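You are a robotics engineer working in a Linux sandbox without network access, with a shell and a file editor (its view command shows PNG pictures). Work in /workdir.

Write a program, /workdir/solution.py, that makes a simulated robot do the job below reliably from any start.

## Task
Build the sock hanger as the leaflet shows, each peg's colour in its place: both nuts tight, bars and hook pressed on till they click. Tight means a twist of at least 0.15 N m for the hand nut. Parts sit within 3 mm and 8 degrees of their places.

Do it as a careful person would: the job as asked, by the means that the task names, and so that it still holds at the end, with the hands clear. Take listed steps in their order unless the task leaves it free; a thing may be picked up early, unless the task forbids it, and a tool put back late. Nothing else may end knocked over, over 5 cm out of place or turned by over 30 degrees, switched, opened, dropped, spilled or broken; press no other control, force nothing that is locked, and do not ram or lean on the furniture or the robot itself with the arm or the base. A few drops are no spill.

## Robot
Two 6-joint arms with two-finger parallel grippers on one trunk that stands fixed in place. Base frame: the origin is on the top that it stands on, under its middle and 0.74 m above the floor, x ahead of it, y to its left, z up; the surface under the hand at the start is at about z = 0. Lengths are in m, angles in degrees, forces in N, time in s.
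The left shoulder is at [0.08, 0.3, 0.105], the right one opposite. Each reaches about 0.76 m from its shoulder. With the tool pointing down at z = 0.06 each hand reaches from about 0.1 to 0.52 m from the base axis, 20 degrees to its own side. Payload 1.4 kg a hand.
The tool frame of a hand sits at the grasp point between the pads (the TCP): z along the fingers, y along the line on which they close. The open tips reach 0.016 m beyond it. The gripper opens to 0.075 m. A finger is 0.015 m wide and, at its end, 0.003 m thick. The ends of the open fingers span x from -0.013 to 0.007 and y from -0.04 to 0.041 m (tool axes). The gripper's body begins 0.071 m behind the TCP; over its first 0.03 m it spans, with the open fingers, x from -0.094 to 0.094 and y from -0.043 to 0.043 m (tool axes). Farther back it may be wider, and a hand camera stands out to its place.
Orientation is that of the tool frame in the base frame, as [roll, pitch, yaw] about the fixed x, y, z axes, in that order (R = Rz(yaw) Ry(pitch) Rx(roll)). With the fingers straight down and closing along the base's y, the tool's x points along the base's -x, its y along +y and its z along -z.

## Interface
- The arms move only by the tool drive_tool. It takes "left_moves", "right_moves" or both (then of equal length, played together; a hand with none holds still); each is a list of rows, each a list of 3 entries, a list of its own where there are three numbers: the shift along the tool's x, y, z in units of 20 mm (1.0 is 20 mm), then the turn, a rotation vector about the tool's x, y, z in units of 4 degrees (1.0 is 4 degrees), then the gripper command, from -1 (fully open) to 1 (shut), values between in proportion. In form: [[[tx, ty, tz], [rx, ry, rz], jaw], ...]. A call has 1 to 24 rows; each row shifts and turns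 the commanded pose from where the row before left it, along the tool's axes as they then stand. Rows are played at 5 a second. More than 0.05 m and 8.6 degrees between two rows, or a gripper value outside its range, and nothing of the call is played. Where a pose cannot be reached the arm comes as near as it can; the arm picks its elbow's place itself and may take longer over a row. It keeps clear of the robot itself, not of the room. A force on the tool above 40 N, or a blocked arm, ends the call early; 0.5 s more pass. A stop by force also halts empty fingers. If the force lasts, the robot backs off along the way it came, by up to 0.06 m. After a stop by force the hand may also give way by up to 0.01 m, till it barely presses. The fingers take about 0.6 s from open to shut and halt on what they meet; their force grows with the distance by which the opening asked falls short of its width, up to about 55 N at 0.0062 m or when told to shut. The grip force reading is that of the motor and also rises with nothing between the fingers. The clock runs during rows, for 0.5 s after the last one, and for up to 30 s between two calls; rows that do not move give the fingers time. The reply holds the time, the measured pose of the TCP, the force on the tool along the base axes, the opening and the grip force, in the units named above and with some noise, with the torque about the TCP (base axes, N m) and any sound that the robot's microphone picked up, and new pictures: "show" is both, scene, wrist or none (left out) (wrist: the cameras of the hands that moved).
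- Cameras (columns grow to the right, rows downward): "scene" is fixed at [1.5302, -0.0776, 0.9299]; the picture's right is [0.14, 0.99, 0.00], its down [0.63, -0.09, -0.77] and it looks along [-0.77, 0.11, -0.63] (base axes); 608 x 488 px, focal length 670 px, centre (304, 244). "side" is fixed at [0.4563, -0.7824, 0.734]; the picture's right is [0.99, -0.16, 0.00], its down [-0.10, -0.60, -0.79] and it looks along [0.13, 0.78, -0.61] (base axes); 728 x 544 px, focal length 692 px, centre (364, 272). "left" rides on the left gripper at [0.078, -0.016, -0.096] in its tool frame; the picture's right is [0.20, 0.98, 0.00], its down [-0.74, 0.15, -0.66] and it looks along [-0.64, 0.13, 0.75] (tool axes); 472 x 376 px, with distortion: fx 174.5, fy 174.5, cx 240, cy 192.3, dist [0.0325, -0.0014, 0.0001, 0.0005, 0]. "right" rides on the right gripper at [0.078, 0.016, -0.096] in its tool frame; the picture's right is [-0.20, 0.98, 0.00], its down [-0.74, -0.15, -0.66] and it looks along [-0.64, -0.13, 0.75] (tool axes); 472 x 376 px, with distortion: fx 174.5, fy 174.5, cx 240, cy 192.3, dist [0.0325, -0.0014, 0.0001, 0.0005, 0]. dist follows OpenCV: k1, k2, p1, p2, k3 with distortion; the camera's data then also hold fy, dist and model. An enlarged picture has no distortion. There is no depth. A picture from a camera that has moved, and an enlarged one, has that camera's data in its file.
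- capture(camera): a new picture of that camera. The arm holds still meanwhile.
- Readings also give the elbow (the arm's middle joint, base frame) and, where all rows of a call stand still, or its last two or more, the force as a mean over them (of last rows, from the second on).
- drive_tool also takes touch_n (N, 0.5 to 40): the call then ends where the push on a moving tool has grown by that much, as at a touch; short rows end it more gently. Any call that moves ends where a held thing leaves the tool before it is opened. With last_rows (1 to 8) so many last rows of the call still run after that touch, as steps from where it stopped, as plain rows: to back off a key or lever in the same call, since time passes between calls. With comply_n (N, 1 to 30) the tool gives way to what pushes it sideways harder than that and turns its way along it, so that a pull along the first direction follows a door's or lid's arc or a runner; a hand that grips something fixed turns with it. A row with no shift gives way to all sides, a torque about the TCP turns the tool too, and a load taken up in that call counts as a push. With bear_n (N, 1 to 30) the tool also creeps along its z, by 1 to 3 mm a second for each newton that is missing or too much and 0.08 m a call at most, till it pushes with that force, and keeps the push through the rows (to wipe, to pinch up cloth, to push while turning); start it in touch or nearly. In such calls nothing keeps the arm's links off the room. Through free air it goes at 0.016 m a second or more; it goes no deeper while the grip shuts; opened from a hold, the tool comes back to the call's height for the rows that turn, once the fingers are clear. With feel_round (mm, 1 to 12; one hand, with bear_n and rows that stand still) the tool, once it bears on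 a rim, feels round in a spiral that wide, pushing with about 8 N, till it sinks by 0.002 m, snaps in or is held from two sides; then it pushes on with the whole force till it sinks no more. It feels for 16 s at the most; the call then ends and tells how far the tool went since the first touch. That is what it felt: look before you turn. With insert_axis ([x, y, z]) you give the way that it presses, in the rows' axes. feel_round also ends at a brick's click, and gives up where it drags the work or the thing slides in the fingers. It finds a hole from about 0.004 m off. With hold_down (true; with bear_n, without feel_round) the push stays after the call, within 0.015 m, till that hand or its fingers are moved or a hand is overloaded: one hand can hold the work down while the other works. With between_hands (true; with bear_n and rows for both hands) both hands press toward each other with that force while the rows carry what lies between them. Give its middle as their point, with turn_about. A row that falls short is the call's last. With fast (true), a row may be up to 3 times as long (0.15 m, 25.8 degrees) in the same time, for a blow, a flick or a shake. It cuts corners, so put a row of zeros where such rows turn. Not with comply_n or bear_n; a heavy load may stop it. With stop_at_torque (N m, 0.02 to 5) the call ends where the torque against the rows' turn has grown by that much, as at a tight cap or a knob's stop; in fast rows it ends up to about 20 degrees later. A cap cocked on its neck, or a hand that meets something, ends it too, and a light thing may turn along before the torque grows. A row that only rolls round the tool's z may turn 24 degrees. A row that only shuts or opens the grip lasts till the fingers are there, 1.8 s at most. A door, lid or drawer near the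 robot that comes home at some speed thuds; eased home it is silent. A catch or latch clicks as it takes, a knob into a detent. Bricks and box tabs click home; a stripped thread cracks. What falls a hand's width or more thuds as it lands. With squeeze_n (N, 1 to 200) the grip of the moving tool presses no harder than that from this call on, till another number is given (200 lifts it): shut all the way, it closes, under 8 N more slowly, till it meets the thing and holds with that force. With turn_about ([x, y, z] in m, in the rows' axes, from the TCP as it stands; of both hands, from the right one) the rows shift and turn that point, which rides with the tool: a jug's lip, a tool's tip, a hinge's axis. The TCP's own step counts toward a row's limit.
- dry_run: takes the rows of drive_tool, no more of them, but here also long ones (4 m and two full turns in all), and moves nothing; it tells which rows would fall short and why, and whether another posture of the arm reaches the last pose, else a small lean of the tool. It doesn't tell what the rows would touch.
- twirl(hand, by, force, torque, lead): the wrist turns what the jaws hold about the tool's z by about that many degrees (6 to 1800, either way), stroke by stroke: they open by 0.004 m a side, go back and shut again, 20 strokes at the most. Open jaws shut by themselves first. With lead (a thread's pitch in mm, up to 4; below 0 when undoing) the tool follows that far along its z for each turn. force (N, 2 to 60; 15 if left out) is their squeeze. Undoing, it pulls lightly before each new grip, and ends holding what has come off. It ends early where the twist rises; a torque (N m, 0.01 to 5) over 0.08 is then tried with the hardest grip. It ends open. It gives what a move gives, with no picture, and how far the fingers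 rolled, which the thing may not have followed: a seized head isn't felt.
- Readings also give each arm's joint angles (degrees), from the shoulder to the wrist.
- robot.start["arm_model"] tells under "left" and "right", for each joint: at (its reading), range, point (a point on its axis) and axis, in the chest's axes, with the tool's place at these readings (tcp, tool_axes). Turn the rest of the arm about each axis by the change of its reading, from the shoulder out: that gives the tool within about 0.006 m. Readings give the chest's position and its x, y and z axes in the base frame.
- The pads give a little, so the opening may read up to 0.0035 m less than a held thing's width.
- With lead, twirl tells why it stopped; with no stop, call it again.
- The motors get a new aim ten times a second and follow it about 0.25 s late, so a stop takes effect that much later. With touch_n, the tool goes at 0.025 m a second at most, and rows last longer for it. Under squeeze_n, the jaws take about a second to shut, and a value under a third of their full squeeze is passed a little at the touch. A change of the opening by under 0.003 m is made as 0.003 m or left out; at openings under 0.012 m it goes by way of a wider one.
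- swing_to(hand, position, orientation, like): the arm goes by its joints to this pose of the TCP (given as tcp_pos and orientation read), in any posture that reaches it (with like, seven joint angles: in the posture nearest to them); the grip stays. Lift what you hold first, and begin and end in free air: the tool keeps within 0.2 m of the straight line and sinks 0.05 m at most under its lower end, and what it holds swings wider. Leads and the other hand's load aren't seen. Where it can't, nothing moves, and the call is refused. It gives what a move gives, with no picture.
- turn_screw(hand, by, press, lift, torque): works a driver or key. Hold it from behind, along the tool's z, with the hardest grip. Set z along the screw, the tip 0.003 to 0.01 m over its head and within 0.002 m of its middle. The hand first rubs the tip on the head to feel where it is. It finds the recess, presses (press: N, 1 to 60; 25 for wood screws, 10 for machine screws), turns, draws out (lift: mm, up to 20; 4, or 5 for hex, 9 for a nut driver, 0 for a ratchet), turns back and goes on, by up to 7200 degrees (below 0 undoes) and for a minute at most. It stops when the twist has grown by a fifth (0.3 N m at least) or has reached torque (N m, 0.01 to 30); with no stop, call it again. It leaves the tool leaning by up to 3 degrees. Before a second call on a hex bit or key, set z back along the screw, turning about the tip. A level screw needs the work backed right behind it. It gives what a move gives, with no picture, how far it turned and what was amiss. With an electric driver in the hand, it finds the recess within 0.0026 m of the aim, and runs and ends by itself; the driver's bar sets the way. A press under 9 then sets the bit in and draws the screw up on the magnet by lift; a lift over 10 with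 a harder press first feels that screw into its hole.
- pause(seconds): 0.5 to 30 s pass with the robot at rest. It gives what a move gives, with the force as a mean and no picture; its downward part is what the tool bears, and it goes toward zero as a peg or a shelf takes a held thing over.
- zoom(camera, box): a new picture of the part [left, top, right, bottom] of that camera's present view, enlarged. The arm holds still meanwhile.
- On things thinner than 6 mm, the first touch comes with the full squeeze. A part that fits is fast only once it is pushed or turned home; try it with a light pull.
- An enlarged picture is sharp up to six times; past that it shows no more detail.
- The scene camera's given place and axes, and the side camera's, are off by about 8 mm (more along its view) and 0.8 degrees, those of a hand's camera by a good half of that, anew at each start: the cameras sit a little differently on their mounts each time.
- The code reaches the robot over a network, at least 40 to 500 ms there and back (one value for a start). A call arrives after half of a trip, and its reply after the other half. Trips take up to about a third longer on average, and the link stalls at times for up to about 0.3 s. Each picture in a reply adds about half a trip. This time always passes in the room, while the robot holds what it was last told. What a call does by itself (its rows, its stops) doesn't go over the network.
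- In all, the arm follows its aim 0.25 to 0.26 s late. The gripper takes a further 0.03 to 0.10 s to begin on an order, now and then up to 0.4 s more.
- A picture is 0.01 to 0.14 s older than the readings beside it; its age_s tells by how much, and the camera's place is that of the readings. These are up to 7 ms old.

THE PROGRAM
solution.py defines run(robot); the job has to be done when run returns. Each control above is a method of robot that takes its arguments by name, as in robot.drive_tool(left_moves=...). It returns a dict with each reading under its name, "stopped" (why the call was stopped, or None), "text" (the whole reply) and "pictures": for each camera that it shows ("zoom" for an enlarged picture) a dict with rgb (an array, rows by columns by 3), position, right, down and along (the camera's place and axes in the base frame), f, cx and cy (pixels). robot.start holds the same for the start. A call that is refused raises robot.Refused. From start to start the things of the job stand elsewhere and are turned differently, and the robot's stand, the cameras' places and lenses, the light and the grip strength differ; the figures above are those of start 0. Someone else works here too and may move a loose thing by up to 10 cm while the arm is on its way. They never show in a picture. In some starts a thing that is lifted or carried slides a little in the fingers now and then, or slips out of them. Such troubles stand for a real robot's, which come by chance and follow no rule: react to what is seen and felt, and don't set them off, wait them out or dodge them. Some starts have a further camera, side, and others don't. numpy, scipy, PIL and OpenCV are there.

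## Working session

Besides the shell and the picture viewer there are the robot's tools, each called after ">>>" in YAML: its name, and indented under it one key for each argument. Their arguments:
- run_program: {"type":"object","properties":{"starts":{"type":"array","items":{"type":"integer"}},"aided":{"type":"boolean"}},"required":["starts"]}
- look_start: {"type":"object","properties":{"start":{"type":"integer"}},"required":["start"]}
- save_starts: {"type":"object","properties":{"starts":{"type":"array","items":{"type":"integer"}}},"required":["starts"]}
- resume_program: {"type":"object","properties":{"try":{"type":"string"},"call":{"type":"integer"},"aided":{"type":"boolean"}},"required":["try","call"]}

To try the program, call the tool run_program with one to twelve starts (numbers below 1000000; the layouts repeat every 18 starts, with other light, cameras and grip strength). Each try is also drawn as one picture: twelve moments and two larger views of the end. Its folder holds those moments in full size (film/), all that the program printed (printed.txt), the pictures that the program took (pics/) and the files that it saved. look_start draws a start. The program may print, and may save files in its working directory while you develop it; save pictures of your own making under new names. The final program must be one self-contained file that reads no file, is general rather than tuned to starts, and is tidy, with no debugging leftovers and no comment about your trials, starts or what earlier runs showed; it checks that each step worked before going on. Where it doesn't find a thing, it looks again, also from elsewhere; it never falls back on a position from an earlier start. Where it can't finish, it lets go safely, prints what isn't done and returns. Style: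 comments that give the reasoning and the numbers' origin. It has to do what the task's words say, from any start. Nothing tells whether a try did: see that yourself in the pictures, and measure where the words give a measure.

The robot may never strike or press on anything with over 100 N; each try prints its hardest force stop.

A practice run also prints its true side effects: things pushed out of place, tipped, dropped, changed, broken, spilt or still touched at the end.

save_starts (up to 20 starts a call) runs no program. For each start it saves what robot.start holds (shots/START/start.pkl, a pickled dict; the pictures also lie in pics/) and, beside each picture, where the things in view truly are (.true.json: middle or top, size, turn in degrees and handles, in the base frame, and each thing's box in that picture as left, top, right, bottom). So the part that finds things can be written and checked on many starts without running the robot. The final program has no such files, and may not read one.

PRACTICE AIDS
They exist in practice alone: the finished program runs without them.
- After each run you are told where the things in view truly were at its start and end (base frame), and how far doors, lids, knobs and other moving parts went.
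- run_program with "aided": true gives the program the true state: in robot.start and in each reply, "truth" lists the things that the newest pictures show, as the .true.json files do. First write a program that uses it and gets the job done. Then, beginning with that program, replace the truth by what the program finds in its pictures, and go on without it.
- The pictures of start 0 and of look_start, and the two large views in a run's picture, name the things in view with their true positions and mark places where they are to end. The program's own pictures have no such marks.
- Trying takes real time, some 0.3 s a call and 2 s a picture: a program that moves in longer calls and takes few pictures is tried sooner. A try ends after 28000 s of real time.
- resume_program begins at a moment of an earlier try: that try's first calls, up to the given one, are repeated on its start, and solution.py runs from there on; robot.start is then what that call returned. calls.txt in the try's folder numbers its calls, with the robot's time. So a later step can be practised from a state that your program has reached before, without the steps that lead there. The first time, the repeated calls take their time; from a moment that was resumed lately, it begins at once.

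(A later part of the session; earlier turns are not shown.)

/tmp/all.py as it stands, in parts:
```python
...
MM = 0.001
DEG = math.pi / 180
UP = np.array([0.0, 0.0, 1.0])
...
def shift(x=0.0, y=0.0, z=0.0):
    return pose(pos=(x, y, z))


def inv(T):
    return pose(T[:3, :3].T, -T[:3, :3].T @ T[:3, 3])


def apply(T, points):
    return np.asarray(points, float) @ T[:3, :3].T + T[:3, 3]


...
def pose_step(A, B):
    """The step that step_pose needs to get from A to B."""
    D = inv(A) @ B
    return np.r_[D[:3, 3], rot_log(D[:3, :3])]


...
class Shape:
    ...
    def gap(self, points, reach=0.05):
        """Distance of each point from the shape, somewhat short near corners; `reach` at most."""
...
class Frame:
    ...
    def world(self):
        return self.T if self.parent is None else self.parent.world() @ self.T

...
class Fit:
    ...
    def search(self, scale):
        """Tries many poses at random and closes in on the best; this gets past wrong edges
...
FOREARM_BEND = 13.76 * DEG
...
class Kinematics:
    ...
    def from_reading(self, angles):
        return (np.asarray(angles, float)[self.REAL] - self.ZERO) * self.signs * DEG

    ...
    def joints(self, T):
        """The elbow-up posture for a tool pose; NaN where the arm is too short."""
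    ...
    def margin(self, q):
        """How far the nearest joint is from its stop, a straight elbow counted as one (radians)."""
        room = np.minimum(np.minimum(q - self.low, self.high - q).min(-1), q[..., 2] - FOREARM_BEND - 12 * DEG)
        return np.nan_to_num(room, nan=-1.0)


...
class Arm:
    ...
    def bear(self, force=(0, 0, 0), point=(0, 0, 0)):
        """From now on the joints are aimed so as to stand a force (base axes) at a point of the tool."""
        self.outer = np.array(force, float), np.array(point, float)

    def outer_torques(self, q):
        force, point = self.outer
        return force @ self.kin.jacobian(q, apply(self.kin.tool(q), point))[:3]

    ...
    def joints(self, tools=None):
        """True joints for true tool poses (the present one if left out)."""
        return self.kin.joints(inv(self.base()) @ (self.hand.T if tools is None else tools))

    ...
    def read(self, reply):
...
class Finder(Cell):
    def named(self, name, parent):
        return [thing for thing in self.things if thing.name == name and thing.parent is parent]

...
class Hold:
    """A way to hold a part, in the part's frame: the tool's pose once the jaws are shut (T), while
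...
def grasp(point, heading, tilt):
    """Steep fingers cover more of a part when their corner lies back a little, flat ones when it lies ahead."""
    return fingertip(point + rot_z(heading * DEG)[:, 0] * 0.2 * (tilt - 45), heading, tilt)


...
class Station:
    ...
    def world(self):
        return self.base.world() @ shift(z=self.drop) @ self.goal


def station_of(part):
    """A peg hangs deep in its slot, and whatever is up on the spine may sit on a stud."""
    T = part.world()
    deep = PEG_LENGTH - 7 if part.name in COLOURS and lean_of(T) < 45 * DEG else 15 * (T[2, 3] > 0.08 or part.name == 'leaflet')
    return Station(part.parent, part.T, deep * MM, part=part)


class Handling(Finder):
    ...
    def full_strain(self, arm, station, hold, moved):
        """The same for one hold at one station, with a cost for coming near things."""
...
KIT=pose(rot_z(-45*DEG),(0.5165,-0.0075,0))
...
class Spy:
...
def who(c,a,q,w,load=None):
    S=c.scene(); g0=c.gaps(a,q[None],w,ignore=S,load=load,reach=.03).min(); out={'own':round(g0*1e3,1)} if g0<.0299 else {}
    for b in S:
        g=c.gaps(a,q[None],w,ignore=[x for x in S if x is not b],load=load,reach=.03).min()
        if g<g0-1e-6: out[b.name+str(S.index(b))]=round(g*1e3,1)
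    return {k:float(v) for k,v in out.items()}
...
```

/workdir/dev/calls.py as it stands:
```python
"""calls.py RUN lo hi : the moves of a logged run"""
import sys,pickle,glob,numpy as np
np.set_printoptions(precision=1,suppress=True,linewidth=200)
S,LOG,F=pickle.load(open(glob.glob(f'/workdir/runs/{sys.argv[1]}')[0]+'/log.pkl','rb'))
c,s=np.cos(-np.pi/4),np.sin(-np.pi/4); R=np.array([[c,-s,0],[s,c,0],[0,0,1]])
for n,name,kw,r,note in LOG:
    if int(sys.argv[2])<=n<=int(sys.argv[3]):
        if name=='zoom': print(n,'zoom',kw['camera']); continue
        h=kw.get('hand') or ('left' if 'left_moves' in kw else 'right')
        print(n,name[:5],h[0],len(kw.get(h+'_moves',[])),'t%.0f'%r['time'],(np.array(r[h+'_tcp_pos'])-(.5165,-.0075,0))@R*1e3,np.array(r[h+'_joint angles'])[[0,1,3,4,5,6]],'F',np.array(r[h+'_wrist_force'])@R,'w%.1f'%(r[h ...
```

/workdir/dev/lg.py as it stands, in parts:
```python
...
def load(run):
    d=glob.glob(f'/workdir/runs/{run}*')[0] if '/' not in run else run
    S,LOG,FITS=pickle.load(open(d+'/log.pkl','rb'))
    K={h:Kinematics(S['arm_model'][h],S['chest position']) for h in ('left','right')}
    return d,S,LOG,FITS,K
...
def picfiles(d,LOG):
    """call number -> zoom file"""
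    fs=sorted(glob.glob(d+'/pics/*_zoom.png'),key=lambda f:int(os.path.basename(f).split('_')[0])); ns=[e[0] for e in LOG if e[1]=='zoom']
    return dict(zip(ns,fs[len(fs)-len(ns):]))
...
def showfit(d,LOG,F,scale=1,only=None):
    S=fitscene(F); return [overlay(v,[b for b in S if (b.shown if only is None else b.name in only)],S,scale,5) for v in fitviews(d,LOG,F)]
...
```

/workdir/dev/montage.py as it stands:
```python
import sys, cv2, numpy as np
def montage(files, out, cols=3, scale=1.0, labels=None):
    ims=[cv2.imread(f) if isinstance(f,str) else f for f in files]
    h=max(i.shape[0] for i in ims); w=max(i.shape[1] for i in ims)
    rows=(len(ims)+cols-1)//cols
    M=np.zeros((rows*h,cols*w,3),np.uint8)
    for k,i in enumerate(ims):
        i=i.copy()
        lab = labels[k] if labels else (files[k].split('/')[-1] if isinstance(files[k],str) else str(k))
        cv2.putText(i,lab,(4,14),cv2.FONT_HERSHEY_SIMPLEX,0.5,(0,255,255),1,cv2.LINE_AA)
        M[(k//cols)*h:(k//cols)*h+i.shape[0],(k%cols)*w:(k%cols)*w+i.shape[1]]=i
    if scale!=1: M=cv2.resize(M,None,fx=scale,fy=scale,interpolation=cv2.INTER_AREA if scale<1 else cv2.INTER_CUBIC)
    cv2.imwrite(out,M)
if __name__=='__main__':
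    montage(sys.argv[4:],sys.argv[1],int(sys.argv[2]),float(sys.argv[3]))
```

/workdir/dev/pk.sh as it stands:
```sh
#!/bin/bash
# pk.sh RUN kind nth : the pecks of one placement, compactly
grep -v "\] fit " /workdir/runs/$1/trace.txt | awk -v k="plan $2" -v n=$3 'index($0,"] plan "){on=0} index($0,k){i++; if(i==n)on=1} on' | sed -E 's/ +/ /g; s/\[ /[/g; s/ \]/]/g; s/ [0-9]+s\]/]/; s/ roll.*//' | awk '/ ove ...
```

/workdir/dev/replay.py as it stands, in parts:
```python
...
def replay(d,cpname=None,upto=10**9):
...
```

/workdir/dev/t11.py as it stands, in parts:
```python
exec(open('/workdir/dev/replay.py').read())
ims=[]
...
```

View /workdir/view/m45.png

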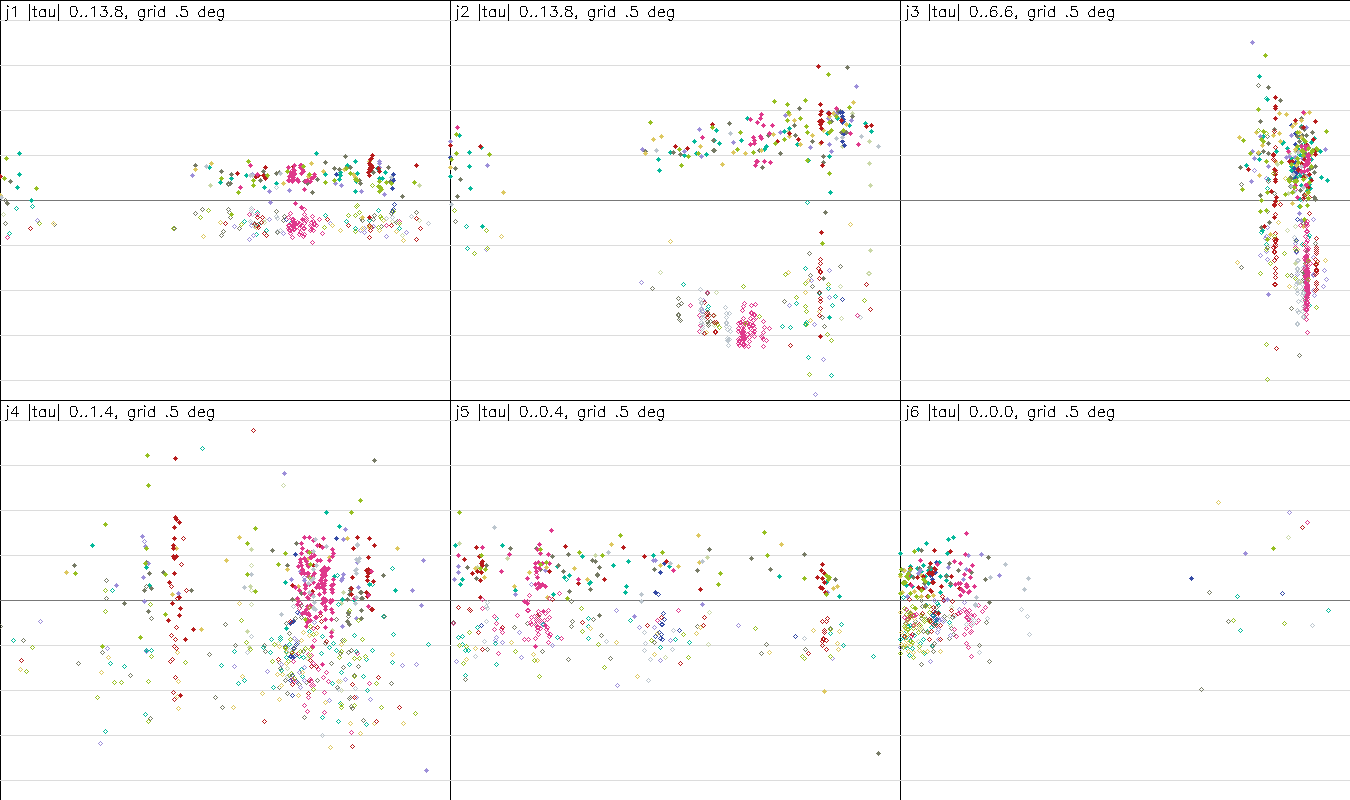

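```bash
cd /workdir && dev/pk.sh 038_start9 bar 3; dev/pk.sh 038_start9 bar 4; dev/pk.sh 038_start9 bar 5 | head -9;  dev/pk.sh 038_start9 bar 5 | tail -3; dev/pk.sh 038_start10 bar 4 | head; grep -v "\] fit " runs/038_start10/trace.txt | grep -A8 "plan bar 19.9" | cut -c1-200
```

```text
[134] plan bar 3.8 82 [('right', [307.0, 0.0, 20.0], (56, 90)), ('right', [80.0, -1.0, 91.0], (56, 90))]
[142] grip [0.34 0.33 0.83]
[150] over [-1.14 -1.99 9.16] aside [0. 0.]  peck [0.88 1.63 -2.52] seen [0.1 0.58 -1.96] [-1.03 0.21 -0.08] base [-0.23 0.02 -0.82 -0.46 0.08 -0.02]
[157] bar [-2.09 -0.32 -11.44 1.68 -2.9 -4.35] spine [-0.16 -0.44 -0.01 0.42 0.06 0.02]
[157] plan bar 2.3 26 [('right', [82.0, -0.0, 76.0], (46, 89)), ('right', [80.0, -0.0, 91.0], (47, 90))]
[159] TROUBLE the bar is not where it was
[163] locate bar 1.28 [95.98 2.21 88.85 0. 0. -5.77]
[167] locate bar 1.29 [96.01 2.26 88.86 0. 0. 174.19]
[167] plan bar 2.3 20 [('right', [96.0, 2.0, 89.0], (47, 85)), ('right', [80.0, -0.0, 91.0], (47, 90))]
[173] grip [0.39 0.38 1.01]
[181] over [-1.46 -0.78 5.45] aside [0. 0.]  peck [0.61 2.55 -3.11] seen [0.01 2.64 0.52] [-1.19 0.07 0.38] base [-0.13 -0. -2.18 -0.1 0.09 0.01]
[185] over [-1.99 -3.27 1.38] aside [-0.01 -1.58]  peck [1.93 2.39 -1.32] seen [0.82 2.26 0.78] [-2.14 0.3 0.01] base [-0.11 -0. -1.82 -0.14 0.11 0.04]
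[189] over [-0.82 -4.4 2.82] aside [-0.42 -2.71]  peck [0.84 -0.23 -1.53] seen [-0.08 -0.32 0.92] [-2.1 0.04 -0.28] base [-0.19 0.01 -1.52 -0.13 0.13 0.06]
[193] over [-0.79 -4.44 3.9] aside [-0.39 -2.58]  peck [1.38 -0.98 -1.23] seen [0.53 -0.87 1.19] [-2.3 0.3 -0.83] base [-0.16 0.07 -2. -0.15 0.13 0.07]
[199] over [-1.73 -4.18 5.76] aside [-0.54 -2.32]  peck [1.33 -0.82 -1.24] seen [1.49 -0.52 1.1] [-1.62 0.29 -0.91] base [-0.38 -0.04 -1.24 -0.08 0.06 -0.01]
[203] over [-2. -2.06 4.84] aside [-0.99 -2.17]  peck [0.27 0.32 -1.72] seen [0.64 0.57 0.98] [-1.7 -0.01 -0.76] base [-0.24 -0.05 -1.65 -0.01 0.07 0.]
[207] over [-2.69 -3.23 4.51] aside [-1.18 -2.34]  peck [-0.09 1.09 -1.36] seen [0.33 1.13 0.89] [-2.3 0.08 -0.67] base [-0.18 -0.03 -1.47 -0.07 0.08 0.01]
[257] over [0.48 0.15 9.38] aside [0. 0.]  peck [-0.36 -0.27 -5.89] seen [-0.65 -0.61 -6.6] [0.05 0.54 -0.07] base [0.02 0.01 0.14 0.04 0. -0.02]
[261] down [-0.26 0.33 4.72 0.06 0.24 -0.07] [-1.7 -0.3 0.5]
[265] bar [-2.18 0.32 -0. -0. -0. 1.17] spine [0.67 0.12 0.55 0.34 0.12 0.18]
[194] plan bar 19.9 76 [('right', [347.0, -0.0, 20.0], (59, 90)), ('right', [135.0, -0.0, 91.0], (60, 90))]
[194 198s] plan bar 19.9 76 [('right', [347.0, -0.0, 20.0], (59, 90)), ('right', [135.0, -0.0, 91.0], (60, 90))]
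[194 198s] plan bar 19.9 76 [('right', [347.0, -0.0, 20.0], (59, 90)), ('right', [135.0, -0.0, 91.0], (60, 90))]
[199 204s]   grip [ 0.01 -0.03 -0.19]
[207 211s]   over [-0.56  0.13  8.14] aside [0. 0.] roll 0.4
[210 212s]   peck [ 2.45  0.56 -1.34] seen [ 1.43 -0.17 -0.18] [ 0.48 -0.42  0.31] base [-0.15 -0.05 -0.69  0.07  0.06 -0.03]
[211 213s]   over [-0.99 -1.76  2.42] aside [-0.86  0.1 ] roll 0.4
[214 214s]   peck [ 0.55  0.99 -3.14] seen [ 0.09  0.64 -1.69] [-0.18 -0.16  0.56] base [-0.02 -0.09 -1.46  0.11  0.09 -0.12]
[215 215s]   over [-1.56 -1.33  6.12] aside [-0.9  -0.22] roll 0.4
[218 216s]   peck [0.83 1.38 0.81] seen [0.1  1.02 1.86] [ 0.74 -0.6   0.58] base [-0.22 -0.08 -0.41 -0.05  0.14 -0.21]
[219 217s]   over [-1.53 -1.53  4.14] aside [-0.94 -0.63] roll 0.4
```

```bash
cd /workdir && cat > /tmp/a2.py <<'EOF'
exec(open('/workdir/dev/lg.py').read())
d,S,LOG,F,K=load('038_start9')
pf=picfiles(d,LOG)
print([(e[0],e[2]['camera']) for e in LOG if e[1]=='zoom' and 150<e[0]<206])
ns=[152,153,156,157,159,166,183,184]
ims=[cv2.resize(cv2.imread(pf[n]),(480,380)) for n in ns]
cv2.imwrite('view/m46.png',np.vstack([np.hstack(ims[:4]),np.hstack(ims[4:])]))
EOF
python3 /tmp/a2.py
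```

```text
[(152, 'right'), (153, 'scene'), (156, 'right'), (157, 'scene'), (159, 'right'), (162, 'scene'), (163, 'side'), (166, 'left'), (167, 'left'), (170, 'right'), (172, 'right'), (177, 'right'), (178, 'scene'), (180, 'right'), (181, 'scene'), (183, 'right'), (184, 'scene'), (187, 'right'), (188, 'scene'), (191, 'right'), (192, 'scene'), (195, 'right'), (196, 'scene'), (198, 'right'), (199, 'scene'), (201, 'right'), (202, 'scene'), (205, 'right')]
```

View /workdir/view/m46.png

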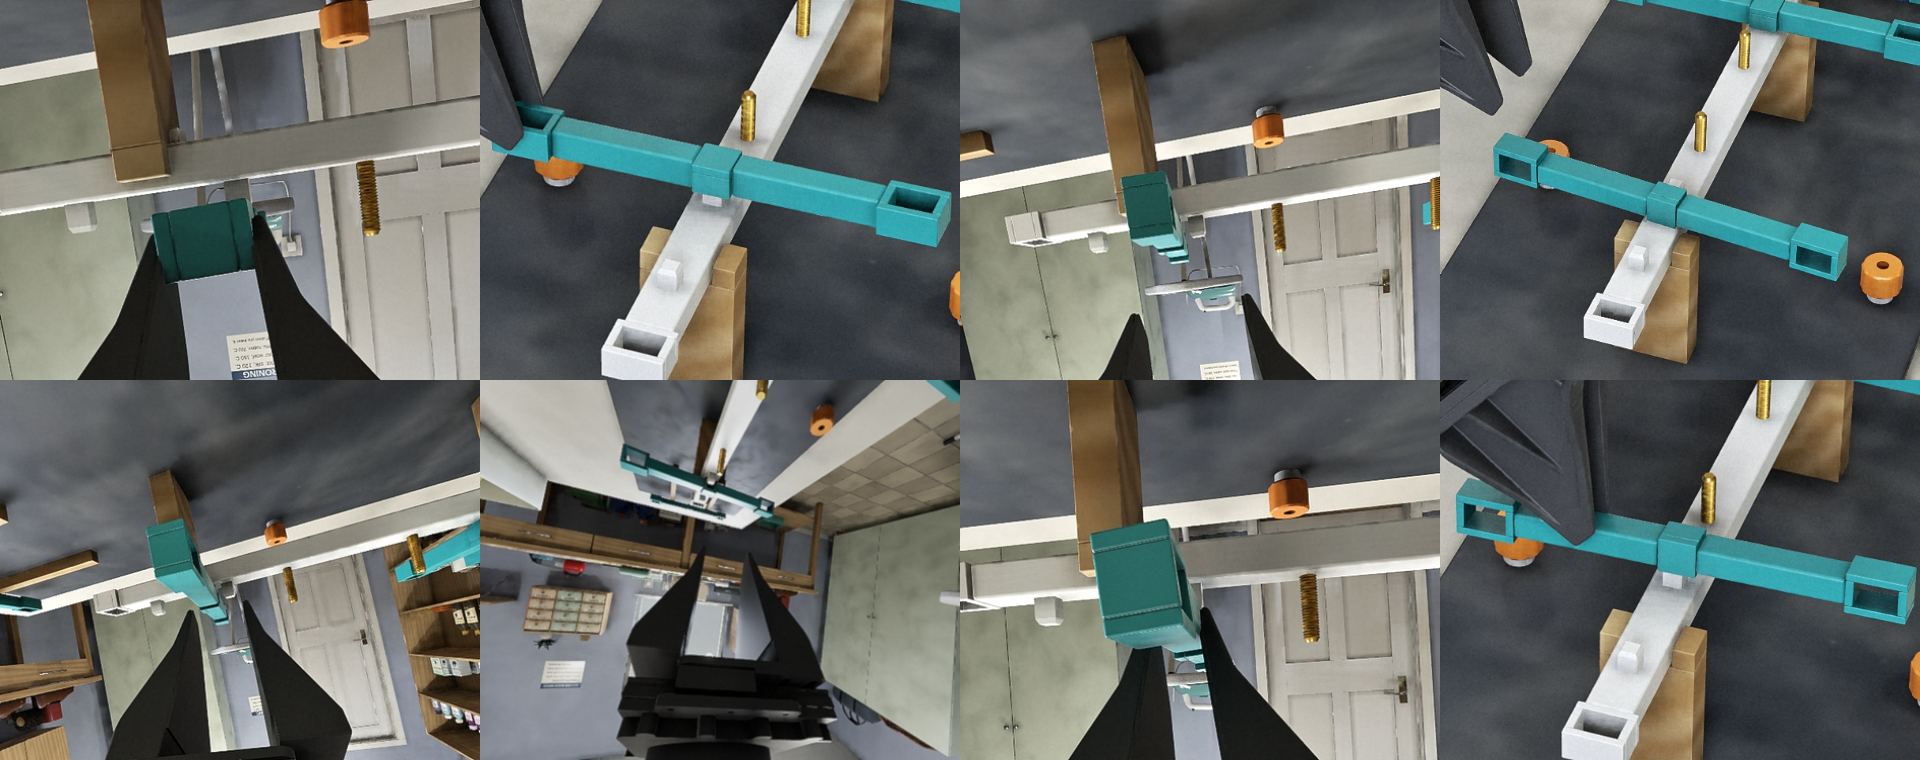

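```bash
cd /workdir && grep -A22 "checkpoint staged" runs/038_start5/trace.txt | cut -c1-200; grep "fit .* cam:[0-9.,]* cpu" runs/038_start5/trace.txt | head -12; for s in 1 2 3 4 6 8 9 10 11; do grep -A4 "checkpoint staged" runs/038_start$s/trace.txt | grep "right:" | head -2 | tr '\n' ' '; echo; done; cat > /tmp/a2.py <<'EOF'
exec(open('/workdir/dev/lg.py').read())
d,S,LOG,F,K=load('038_start5')
i0=[i for i,f in enumerate(F) if f['free'] and f['free'][0][0]=='right'][0]
ims=[]
for f in F[i0:i0+2]: ims+=showfit(d,LOG,f)
for f in F:
    if any(b[0]=='finger' and b[2] for b in f['bodies']): ims+=showfit(d,LOG,f)
ims=[cv2.resize(i,(480,380)) for i in ims][:8]
cv2.imwrite('view/m47.png',np.vstack([np.hstack(ims[:4]),np.hstack(ims[4:])]))
EOF
python3 /tmp/a2.py
```

```text
[70 104s] checkpoint staged
[70 104s] cpu 1
[74 112s] fit 128 0.40/499 right:44.2,6.3 cpu0.2
[77 116s] fit 129 0.75/588 right:28.1,2.6 cpu0.1
[77 116s] plan bar 3.1 51 [('right', [223.0, -1.0, 20.0], (56, 89)), ('right', [-135.0, 0.0, 91.0], (56, 89))]
[79 118s] fit 130 0.76/285 right:18.6,1.9 bar:4.3,1.5(0.36/36) cpu0.1
[81 120s] fit 131 0.63/253 right:6.8,0.8 cpu0.1
[82 121s]   grip [-0.54 -0.41  0.41]
[87 127s] fit 132 0.50/906 right:2.0,0.8 cam:4.7,0.1 bar:4.7,6.3(0.20/188) spine:0.5,0.6(0.70/244) cpu0.3
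[89 127s] fit 133 0.51/891 right:2.1,0.8 cam:4.7,0.1 bar:7.1,4.4(0.17/198) spine:0.7,0.5(0.71/235) cpu0.3
[89 127s] TROUBLE the bar is not seen in the hand
[93 133s] fit 134 0.88/808 right:12.2,1.4 cam:2.1,0.0 bar:3.4,0.2(0.74/207) cpu0.2
[98 138s] fit 135 0.91/935 right:2.3,0.8 cam:0.8,0.0 bar:1.7,0.2(0.94/175) cpu0.1
[98 138s] bar [-0.98 -1.36 -0.   -0.    0.   -0.25] spine [ 0.  0. -0.  0.  0.  0.]
[98 138s] plan bar 3.1 48 [('right', [224.0, 1.0, 20.0], (56, 88)), ('right', [-135.0, 0.0, 91.0], (56, 89))]
[100 139s] fit 136 0.89/242 right:3.1,0.5 bar:0.3,0.2(0.97/35) cpu0.1
[102 140s] fit 137 0.69/259 right:4.7,0.7 cpu0.1
[103 142s]   grip [ 0.3  -0.57 -0.12]
[108 148s] fit 138 0.50/925 right:2.0,0.5 cam:4.7,0.1 bar:3.1,1.9(0.26/194) spine:0.4,0.9(0.67/248) cpu0.3
[110 148s] fit 139 0.53/885 right:2.1,0.4 cam:4.7,0.1 bar:19.4,7.2(0.26/186) spine:0.3,0.8(0.70/228) cpu0.3
[110 148s] TROUBLE the bar is not seen in the hand
[114 154s] fit 140 0.91/796 right:8.1,1.0 cam:0.8,0.0 bar:1.2,0.3(0.88/206) cpu0.2
[119 159s] fit 141 0.92/951 right:1.5,0.4 cam:0.8,0.0 bar:1.7,0.0(0.94/181) cpu0.1
[6 0s] fit 20 0.57/171 cam:15.2,1.1 cpu0.1
[13 12s] fit 21 0.99/133 cam:7.0,0.3 cpu0.1
[15 14s] fit 22 0.88/148 cam:0.7,0.4 cpu0.0
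[18 18s] fit 23 1.00/146 cam:3.7,0.3 cpu0.1
[20 20s] fit 24 0.93/191 cam:0.2,0.2 cpu0.0
[22 20s] fit 25 0.82/781 cam:3.6,0.2 cpu0.1
[24 20s] fit 26 0.77/951 cam:3.2,0.1 cpu0.1
[76 136s] fit 128 0.91/526 right:32.7,8.7 cpu0.2 [79 140s] fit 129 0.85/662 right:8.4,1.3 cpu0.1 
[74 120s] fit 128 0.92/476 right:12.3,2.8 cpu0.2 [77 123s] fit 129 0.88/697 right:7.0,1.3 cpu0.1 
[75 118s] fit 128 0.92/619 right:13.9,6.7 cpu0.2 [78 121s] fit 129 0.91/782 right:11.6,1.3 cpu0.1 
[74 122s] fit 128 0.90/577 right:12.1,2.0 cpu0.2 [77 126s] fit 129 0.89/619 right:3.3,0.9 cpu0.1 
[75 124s] fit 128 0.90/608 right:8.3,1.4 cpu0.2 [78 128s] fit 129 0.86/625 right:5.6,0.5 cpu0.1 
[73 127s] fit 128 0.88/638 right:24.4,7.2 cpu0.2 [76 131s] fit 129 0.87/740 right:16.6,1.3 cpu0.1 
[72 149s] fit 128 0.95/560 right:15.3,4.2 cpu0.2 [75 153s] fit 129 0.91/621 right:5.1,0.7 cpu0.1 
[73 112s] fit 128 0.89/644 right:39.5,4.4 cpu0.3 [76 115s] fit 129 0.92/675 right:14.5,2.4 cpu0.1 
[72 123s] fit 128 0.94/497 right:8.5,0.9 cpu0.2 [75 127s] fit 129 0.93/695 right:3.4,0.6 cpu0.1 Traceback (most recent call last):
  File "/tmp/a2.py", line 7, in <module>
    if any(b[0]=='finger' and b[2] for b in f['bodies']): ims+=showfit(d,LOG,f)
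                                                               ~~~~~~~^^^^^^^^^
  File "<string>", line 25, in showfit
  File "<string>", line 19, in fitscene
KeyError: ''
```

View /workdir/view/m47.png

```text
The path /workdir/view/m47.png does not exist. Please provide a valid path.
```

```bash
cd /workdir && cat > /tmp/a2.py <<'EOF'
exec(open('/workdir/dev/lg.py').read())
d,S,LOG,F,K=load('038_start5')
ims=[]
for i in (128,129,132,135): ims+=showfit(d,LOG,F[i])
ims=[cv2.resize(i,(480,380)) for i in ims][:8]
cv2.imwrite('view/m47.png',np.vstack([np.hstack(ims[:4]),np.hstack(ims[4:])]))
EOF
python3 /tmp/a2.py
```

```text
(no output)
```

View /workdir/view/m47.png

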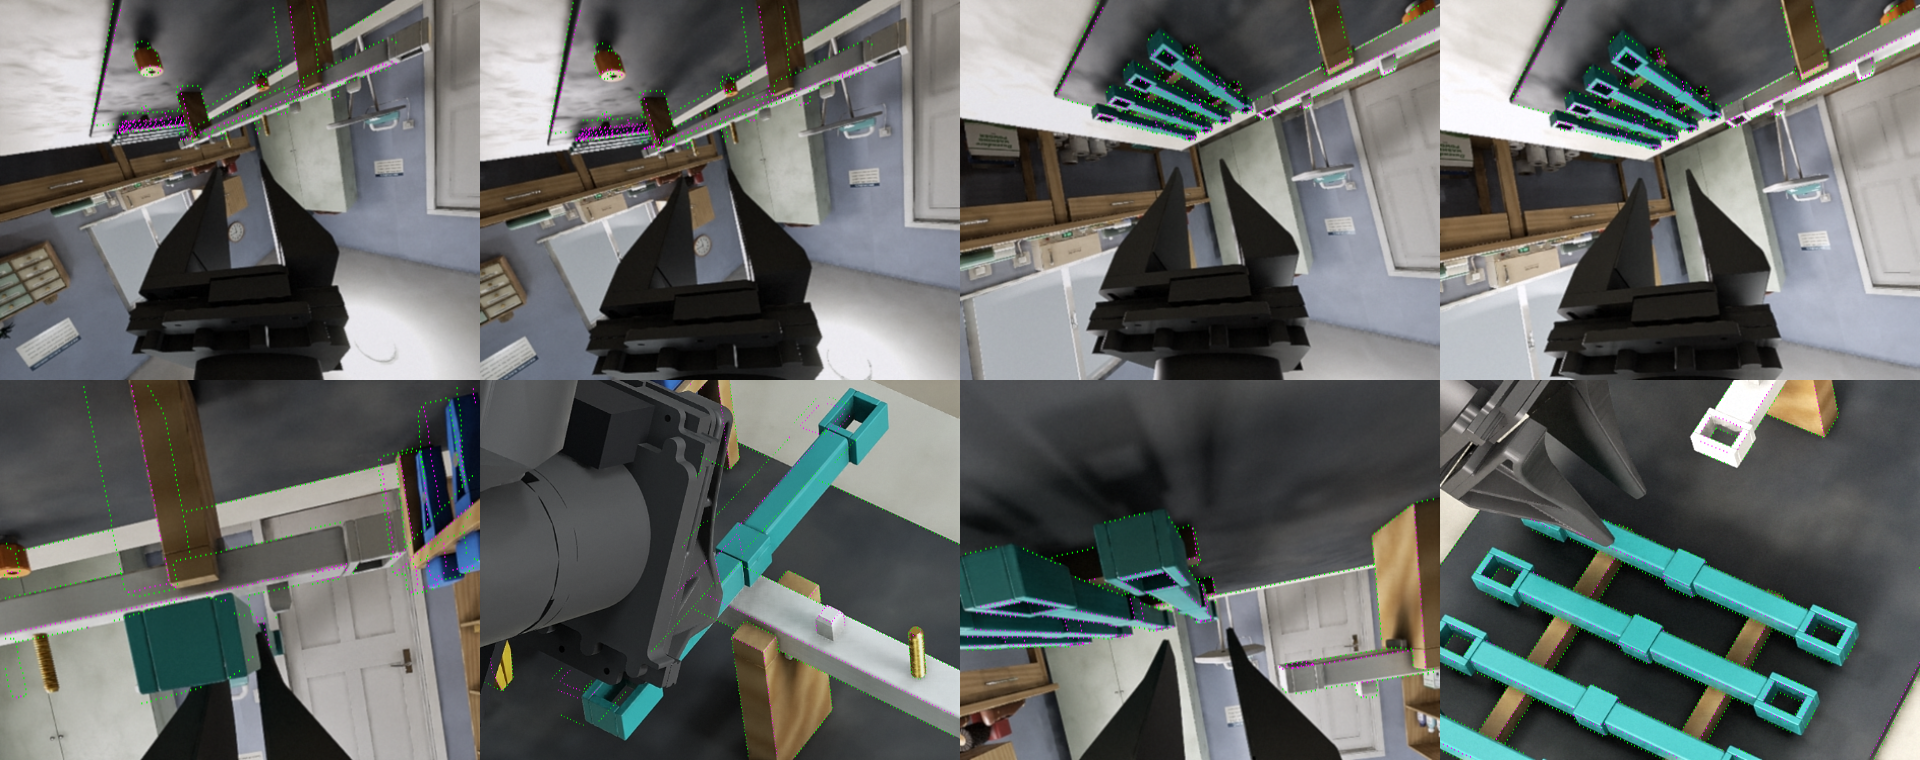

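```bash
cd /workdir && dev/pk.sh 038_start3 red 1; dev/pk.sh 038_start3 red 2 | head -3; n=$(grep -o "^\[[0-9]* [0-9]*s\] STOPPED.*left the tool" runs/038_start3/trace.txt | head -1 | sed 's/\[//; s/ .*//'); python3 dev/calls.py 038_start3 $((n-3)) $((n+1)) | cut -c1-190; python3 dev/calls.py 032_start3 90 95 | cut -c1-190; grep -l "left the tool" runs/*/trace.txt; grep "leaflet" runs/038_start0/trace.txt | cut -c1-80 | head -14; grep -h "\] leaflet 0" runs/03[678]*/trace.txt | awk '{print substr($4,1,4)}' | sort | tr '\n' ' '
```

```text
[851] plan red 3.3 73 [('right', [-272.0, -46.0, 76.0], (53, 88)), ('right', [170.0, -0.0, 92.0], (54, 88))]
[856] grip [0.4 0.26 0.28]
[858] STOPPED drive_tool stopped in row 5 (right hand): the held thing left the tool; the commanded pose is now the measured one
[858] TROUBLE the red slipped from the fingers
[863] locate red 1.18 [-272. -46. 76. 0. 0. 0.]
[867] locate red 1.31 [-272. -46. 76. 0. 0. 0.]
[867] plan red 3.3 66 [('right', [-272.0, -46.0, 76.0], (53, 88)), ('right', [170.0, -0.0, 92.0], (54, 88))]
[873] grip [1.42 0.16 -0.24]
[881] over [1.37 1.97 6.79] aside [0. 0.]  peck [-0.62 -0.93 -11.63] seen [0.12 -1.7 -14.57] [-0.44 0.34 -0.02] base [-0.43 -0.13 -0.42 0.02 -0.03 -0.01]
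855 zoom right
856 swing r 0 t1200 [-291.5  -58.9  113.5] [ 70.6  15.9 105.2   4.7 111.7  23.5] F [0.1 1.  1.3] w28.1   
857 drive r 1 t1202 [-292.5  -59.4  113.4] [ 70.8  16.  105.2   4.7 111.8  23.4] F [1.2 0.6 1.3] w12.0   
858 drive r 5 t1203 [-289.5  -61.   175.4] [ 70.5  12.9  94.6  18.2 111.7  23.3] F [ 1.  -1.6  0.6] w0.0 stopped in row 5 (right hand): the held thing left  
859 swing r 0 t1204 [-289.   -60.5  176.2] [ 70.4  12.9  94.7  18.1 111.6  23.2] F [-0.5  2.5  0.4] w0.0   
90 swing r 0 t119 [257.6 -34.9  49.5] [  0.1  51.2  63.9  15.1  53.6 -23.7] F [2.4 2.5 1.1] w26.9   
91 swing r 0 t120 [257.8 -34.5  48.6] [  0.1  51.2  64.3  14.4  53.6 -23.6] F [4.2 3.  0.8] w26.9   
92 drive r 1 t121 [257.7 -35.4  47.4] [  0.1  51.2  64.4  14.4  53.6 -23.6] F [2.5 1.5 0.3] w11.0   
93 drive r 2 t122 [255.7 -36.2  55. ] [  0.1  50.9  62.6  17.4  53.5 -23.7] F [ 0.2  0.2 -2.6] w11.0   
94 drive r 15 t124 [196.2 -13.9 133.5] [  6.7  38.3  70.2  15.   58.4 -19.3] F [ 0.2 -0.5  0.2] w0.0 stopped in row 5 (right hand): the held thing left  
runs/032_start3/trace.txt
runs/038_start3/trace.txt
[4 0s] fit 8 0.34/208 leaflet:19.8,3.3(0.34/208) cpu0.1
[4 0s] fit 9 0.32/182 leaflet:21.0,1.1(0.32/182) cpu0.1
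[4 0s] fit 10 0.36/183 leaflet:53.1,2.5(0.36/183) cpu0.0
[4 0s] fit 11 0.35/204 leaflet:27.8,0.5(0.35/204) cpu0.0
[4 0s] fit 12 0.31/177 leaflet:36.7,3.1(0.31/177) cpu0.1
[4 0s] fit 13 0.52/208 leaflet:32.6,3.2(0.52/208) cpu0.0
[4 0s] fit 14 0.37/185 leaflet:69.0,5.3(0.37/185) cpu0.0
[4 0s] fit 15 0.34/185 leaflet:20.7,1.2(0.34/185) cpu0.0
[4 0s] fit 16 0.50/208 leaflet:28.7,2.0(0.50/208) cpu0.0
[4 0s] fit 17 0.36/183 leaflet:36.0,0.7(0.36/183) cpu0.0
[4 0s] fit 18 0.37/186 leaflet:61.1,1.6(0.37/186) cpu0.0
[4 0s] fit 19 0.34/208 leaflet:31.2,7.6(0.34/208) cpu0.0
[4 0s] leaflet 0.55
[10 5s] fit 28 0.31/189 leaflet:18.4,2.5(0.31/189) cpu0.1
0.55 0.55 0.62 0.67 0.67 0.84 0.85 0.85 0.85 0.85 0.87 0.88 0.88 0.89 0.89 0.91 0.92 0.92 0.93 0.93 0.93 0.93 0.94 0.95 0.95 0.95 0.96 0.97 0.98 0.98 0.98 0.98 0.99 0.99 0.99 
```

```bash
cd /workdir && cat > /tmp/a2.py <<'EOF'
exec(open('/workdir/dev/lg.py').read())
ims=[]
d,S,LOG,F,K=load('038_start0')
ims+=showfit(d,LOG,F[13]); print([ (pose_step(KIT,F[i]['free'][0][1])*[1e3,1e3,1,1,1,57.3]).round(1).tolist() for i in (8,13,16,33,39)],F[13]['sup'])
d,S,LOG,F,K=load('038_start14')
f=[x for x in F if x['n']==42 and x['free'][0][0]=='leaflet']; f=max(f,key=lambda x:np.mean([v[0] for v in x['sup'].values()])); ims+=showfit(d,LOG,f)
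ims=[cv2.resize(i,(728,560)) for i in ims][:4]
cv2.imwrite('view/m48.png',np.vstack([np.hstack(ims[:2]),np.hstack(ims[2:])]))
EOF
python3 /tmp/a2.py
```

```text
[[-37.8, -133.9, -0.0, -0.0, -0.0, -0.6], [48.1, 58.2, -0.0, 0.0, 0.0, -0.3], [48.1, 58.1, -0.0, 0.0, 0.0, -0.4], [46.4, 56.6, -0.0, 0.0, 0.0, -0.2], [-19.6, 56.6, -0.0, 0.0, 0.0, -0.0]] {(3, 16): (0.2289156626506024, 83), (4, 16): (0.712, 125)}
```

View /workdir/view/m48.png

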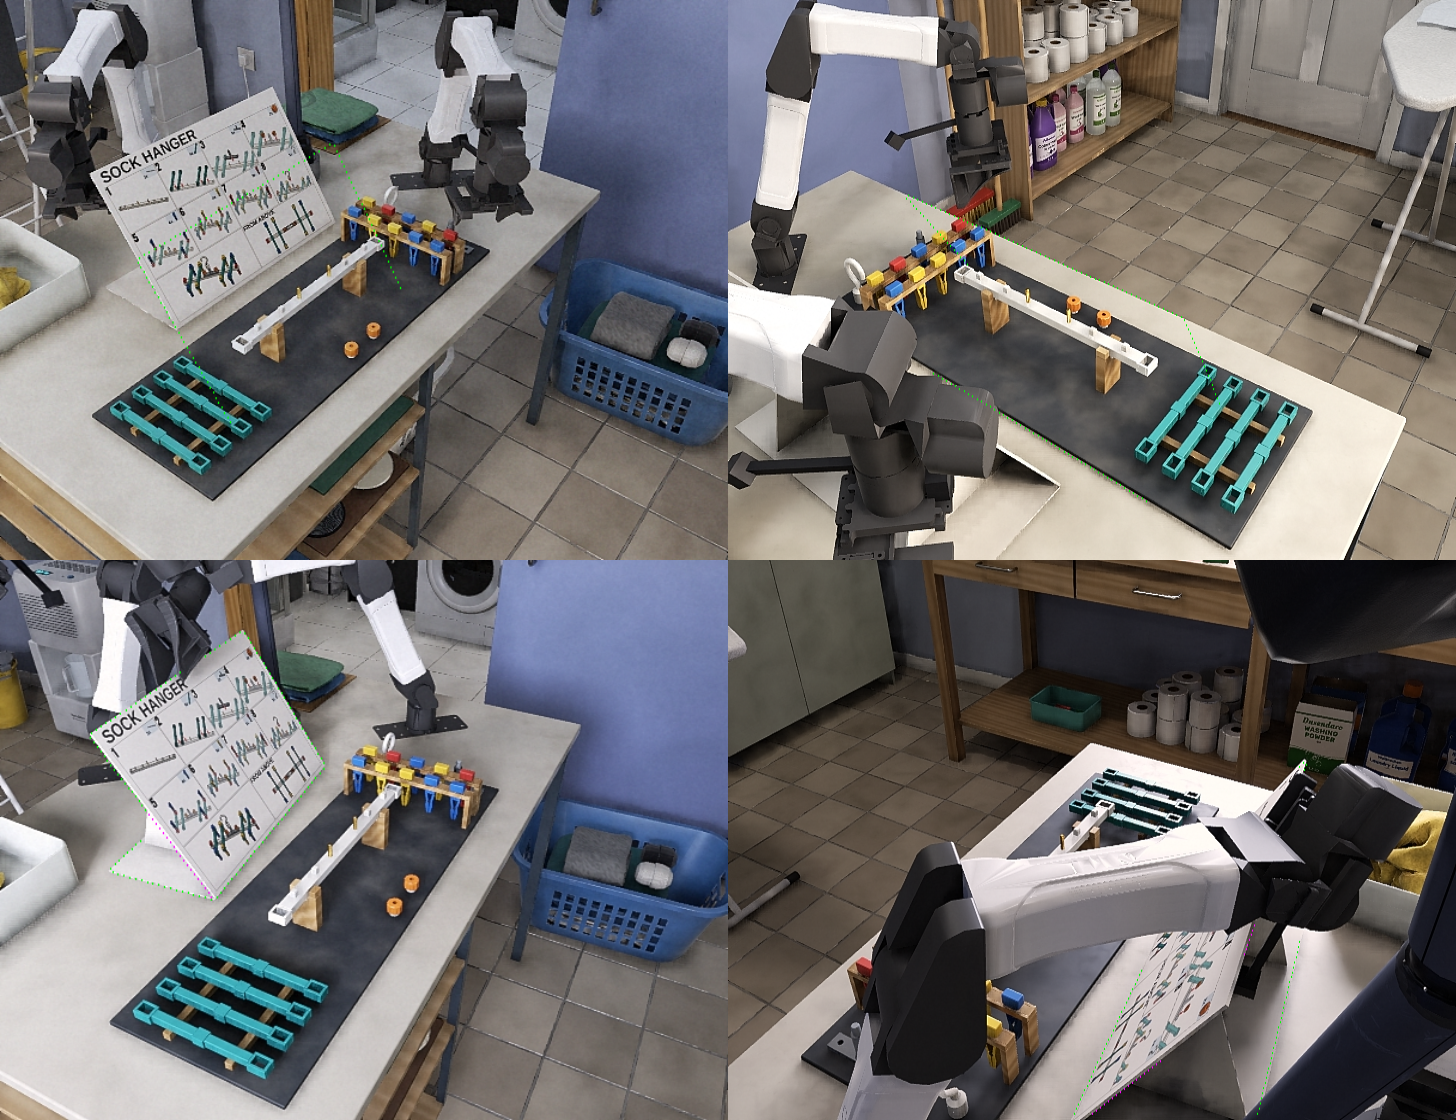

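```bash
cd /workdir && cat > dev/snaps.py <<'EOF'
"""snaps.py RUN : force at each snap (! = none), per press"""
import sys,glob,re
for d in sorted(glob.glob(f'/workdir/runs/{sys.argv[1]}_start*'),key=lambda d:int(d.split('start')[-1])):
    row=[]; top={}; cnt={}; snap=None; tilts={}
    for l in open(d+'/trace.txt'):
        m=re.search(r'\] plan (\w+) .*?\(\'(\w).*?\((-?\d+), ',l)
        if m: tilts[m[2]]=m[1][0]+m[2].upper()+m[3]
        if "'heard'" in l and 'snap' in l: snap=True
        m=re.search(r'  push (\w)\w+ ([\d.]+)',l)
        if m:
            h,f=m[1],float(m[2]); top[h]=max(top.get(h,0),f); cnt[h]=cnt.get(h,0)+1
            if snap: row.append(f'{tilts[h]}:{f:.0f}({cnt[h]})'); top[h]=-99; cnt[h]=-99; snap=None
            if f==0:
                if cnt[h]>0: row.append(f'{tilts[h]}:!{top[h]:.0f}')
                top[h]=0; cnt[h]=0
        if 'TROUBLE' in l and 'press' in l: row.append('stop'); top={}; cnt={}
    print(d.split('start')[-1],' '.join(row))
EOF
python3 dev/snaps.py 038; cat > /tmp/a6.py <<'EOF'
exec(open('/workdir/dev/replay.py').read())
c=replay('038_start3','back')
L,R=c.arms
hook=c.named('hook',c.tray)[0]; hook.T=shift(z=.052); hook.parent=c.spine
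st=station_of(hook)
for arm in (L,R):
  for floor in (4,12,22):
    for h in ((-10,0,10,20) if arm is L else (60,75,90)):
        row=[]
        for t in range(26,58,4):
            H=Hold(grasp(np.array([0,0,floor]),h,t),22*MM); T=hook.world()@H.T; q=arm.joints(T)
            if arm.kin.margin(q)<0: row.append('  --   '); continue
            arm.bear(UP,apply(inv(T),hook.world()[:3,3])); most=20*DEG/np.abs(arm.outer_torques(q)/arm.STIFFNESS).max(); arm.bear()
            s=c.full_strain(arm,st,H,[hook])
            row.append(f'{most:2.0f}/{(q[2]-FOREARM_BEND)/DEG:2.0f}{"x" if s==np.inf else " "} ')
        print(arm.side,floor,h,''.join(row))
H=Hold(grasp(np.array([0,0,4]),0,42),22*MM)
print(hook.shape.gap(apply(H.T,L.palm_skin)).min(), [who(c,L,L.joints(hook.world()@x),H.opening) for x in (H.T,H.hover)], L.joints(np.array([hook.world()@H.hover,shift(z=st.rise)@hook.world()@H.T]))/DEG)
EOF
python3 /tmp/a6.py
```

```text
0 
1 
2 bR51:15(7) bL12:10(4) bR42:13(5) bR33:22(14) hL52:19(12)
3 bR45:18(10) bL12:20(12) bR39:20(12) bR30:20(12) hL56:!20 hL56:!21 hL56:!21
4 bR51:23(15) bL3:14(6) bR42:18(10) bR33:13(5)
5 
6 bR48:25(17) bL12:24(16) bR42:25(17) bR33:26(18)
8 bR45:19(11) bL6:15(7) bR39:18(10) bR30:25(17)
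9 
10 
11 bL9:25(17) bR48:!24 bR48:24(22) stop bR42:20(12) bR33:10(4) hL53:!20 hL53:20(14)
14 
left 4 -10   --     --     --   32/16x 28/33  26/44  24/53  22/61  
left 4 0   --     --     --   30/24x 27/38  24/49  22/57  20/65  
left 4 10   --     --     --   29/27x 26/40  23/50  21/59  20/66  
left 4 20   --     --     --   29/26x 26/40  24/50  22/58  20/66  
left 12 -10   --     --     --     --   28/29x 26/41  24/51  22/59  
left 12 0   --     --     --   30/19x 27/35  24/46  22/55  20/63  
left 12 10   --     --     --   29/22x 26/37  23/48  21/57  20/65  
left 12 20   --     --     --   29/21x 26/37  24/48  22/56  20/64  
left 22 -10   --     --     --     --   28/24x 26/38  24/48  22/56  
left 22 0   --     --     --     --   27/31x 24/43  22/52  20/60  
left 22 10   --     --     --   29/15x 26/33  23/45  21/54  20/62  
left 22 20   --     --     --   29/13x 26/33  24/44  22/54  20/62  
right 4 60   --   41/25x 35/38x 30/48x 27/56  25/64  23/70  21/77  
right 4 75   --   39/29x 33/41x 29/51  25/60  23/67  21/74  20/80  
right 4 90   --   39/28x 33/40x 29/50  26/59  24/66  22/73  20/79  
right 12 60   --   41/19x 35/35x 30/45x 27/54  25/62  23/69  21/75  
right 12 75   --   39/25x 33/38x 29/49  25/57  23/65  21/72  20/78  
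right 12 90   --   39/23x 33/37x 29/48  26/56  24/64  22/71  20/77  
right 22 60   --     --   35/30x 30/42x 27/51  24/59  23/66  21/73  
right 22 75   --   38/17x 33/34x 29/45x 25/55  23/63  21/70  20/76  
right 22 90   --   39/15x 33/33x 29/44x 26/54  23/62  22/69  20/75  
0.018399615526636357 [{'nut17': 29.7, 'post18': 9.8, 'hook19': 6.9}, {'post18': 25.4, 'hook19': 11.4}] [[-31.58  39.94  43.37  55.68   9.7   11.34]
 [-31.7   42.65  38.14  58.18   9.63  11.25]]
```

```bash
cd /workdir && grep -h "leant" runs/03*/trace.txt | cut -c1-330; grep -c leant runs/03*/trace.txt | grep -v ":0"; cat > /tmp/a7.py <<'EOF'
exec(open('/workdir/dev/replay.py').read())
for s in (1,2,3,4,5,6,8,9,10,11,14):
    cps=sorted(glob.glob(f'runs/038_start{s}/cp_*.pkl'),key=os.path.getmtime)
    out=[]
    for name in ('read','bars'):
        if not os.path.exists(f'runs/038_start{s}/cp_{name}.pkl'): continue
        c=replay(f'038_start{s}',name)
        out+=[str(np.round(pose_step(KIT,c.tray.T)*MMD,1)[[0,1,5]])]+[str(np.round((a.errors[:6]*MMD)[[0,1,2,5]],1)) for a in c.arms[:1+(name=='bars')]]
    pin=[l for l in open(f'runs/038_start{s}/trace.txt') if '] pin' in l][0][-24:-1]
    L=c.arms[0]; log=Spy.me.r.log
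    qs=[L.kin.from_reading(e[3]['left_joint angles']) for e in log if 'left_joint angles' in e[3] and e[0]<56]
    print(s,pin[-12:],*out,'swing',np.round(min(q[0] for q in qs)/DEG,1),L.kin.base)
EOF
python3 /tmp/a7.py; python3 dev/calls.py 038_start1 32 41 | cut -c1-130
```

```text
[32 62s] EXTRA {'left hand out of reach, approached as far as the arm can': 'row 18 (row 18: the arm would meet the other arm; short by 0.008 m and 2.0 degrees)', 'the left wrist leant on something, up to 8 N': ''}
[39 71s] EXTRA {'the left forearm leant on something, up to 6 N': ''}
runs/038_start1/trace.txt:2
1 31578947 152 [ 1.4 -1.4 -0.3] [ 1.5 -1.6  0.2  0.2] swing -86.2 [0.06 0.3  0.1 ]
2 69767442 172 [  1.6 -10.3  -1.1] [ 5.3 -0.8  1.   0.1] [  2.  -12.5  -1.2] [10.2  4.6 -8.  -0.7] [-13.2   3.3   5.4  -0.6] swing -87.3 [0.06 0.3  0.1 ]
3 34299517 207 [-0.  -3.6 -0.5] [-12.7  -1.8  -0.9  -0.5] [ 0.1 -7.  -1. ] [-18.9   0.4  -0.5  -0.3] [ 8.5  5.6  0.6 -0.8] swing -81.4 [0.06 0.3  0.1 ]
4 40963856 166 [ 0.1 -0.9 -0.2] [5.4 0.2 0.3 0.8] [-0.8 -3.  -0.2] [ 3.2  3.  -7.   0.8] [-3.3  4.2  1.6 -0.2] swing -85.7 [0.06 0.3  0.1 ]
5 19883041 171 [  3.6 -11.4  -1.3] [10.9 -5.3  1.1 -0.5] swing -85.9 [0.06 0.3  0.1 ]
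6 57591623 191 [ 1.7 -0.8 -0.2] [-6.9 -3.4 -0.6 -0. ] [ 2.3 -1.  -0.2] [-14.9  -0.1  -5.2   0.2] [ 4.4 -0.7  3.1 -0.4] swing -82.9 [0.06 0.3  0.1 ]
8 53164557 158 [ 1.2 -0.9 -0. ] [ 7.  -7.1  0.6  0.3] [ 1.8 -1.3 -0. ] [ 7.3 -1.  -8.8 -0.2] [21.4  2.9 -3.2 -0.1] swing -86.1 [0.06 0.3  0.1 ]
9 n 0.4375 176 [-2.3  4.5  0.3] [ 5.5  0.2  0.1 -0.2] swing -83.4 [0.06 0.3  0.1 ]
10 65934067 182 [-25.2   0.3  -0.2] [-5.2 11.9  0.7  0.4] swing -87.0 [0.06 0.3  0.1 ]
11 54545454 187 [ 2.  -2.6 -0.4] [ 4.5 -2.5 -0.2 -1. ] [ 1.6 -4.7 -0.5] [ 1.3 -0.9 -5.8 -0.8] [ 5.8 -0.3  1.  -0.5] swing -82.1 [0.06 0.3  0.1 ]
14 368421052 95 [ 0.1 -5.6 -0.7] [23.2  0.7  1.1 -0.4] swing -89.2 [0.06 0.3  0.1 ]
32 drive l 18 t62 [ -54.4 -343.2  306.8] [ 86.2  30.8  53.7  30.6 150.    8.7] F [0.6 1.  2.1] w44.9   ['left hand out of reach, a
33 zoom scene
34 zoom side
35 zoom left
36 swing l 0 t65 [ -53.9 -342.   307.4] [ 86.   30.7  53.6  30.7 150.    8.8] F [ 0.4 -0.8 -0.2] w44.9   
37 drive l 7 t67 [ -62.  -333.4  262.7] [ 86.1  34.8  51.8  41.6 149.9   3.6] F [-2.6  4.7 -4.2] w44.9   
38 drive l 1 t69 [ -61.7 -333.3  264.6] [ 86.1  34.9  51.6  41.3 150.2   3. ] F [-1.5  1.2  0.4] w2.7   
39 drive l 8 t71 [ -61.  -330.6  298. ] [ 85.9  40.9  33.2  53.8 150.4   3. ] F [-4.6  3.6 -5.3] w2.7   
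40 zoom scene
41 zoom side
```

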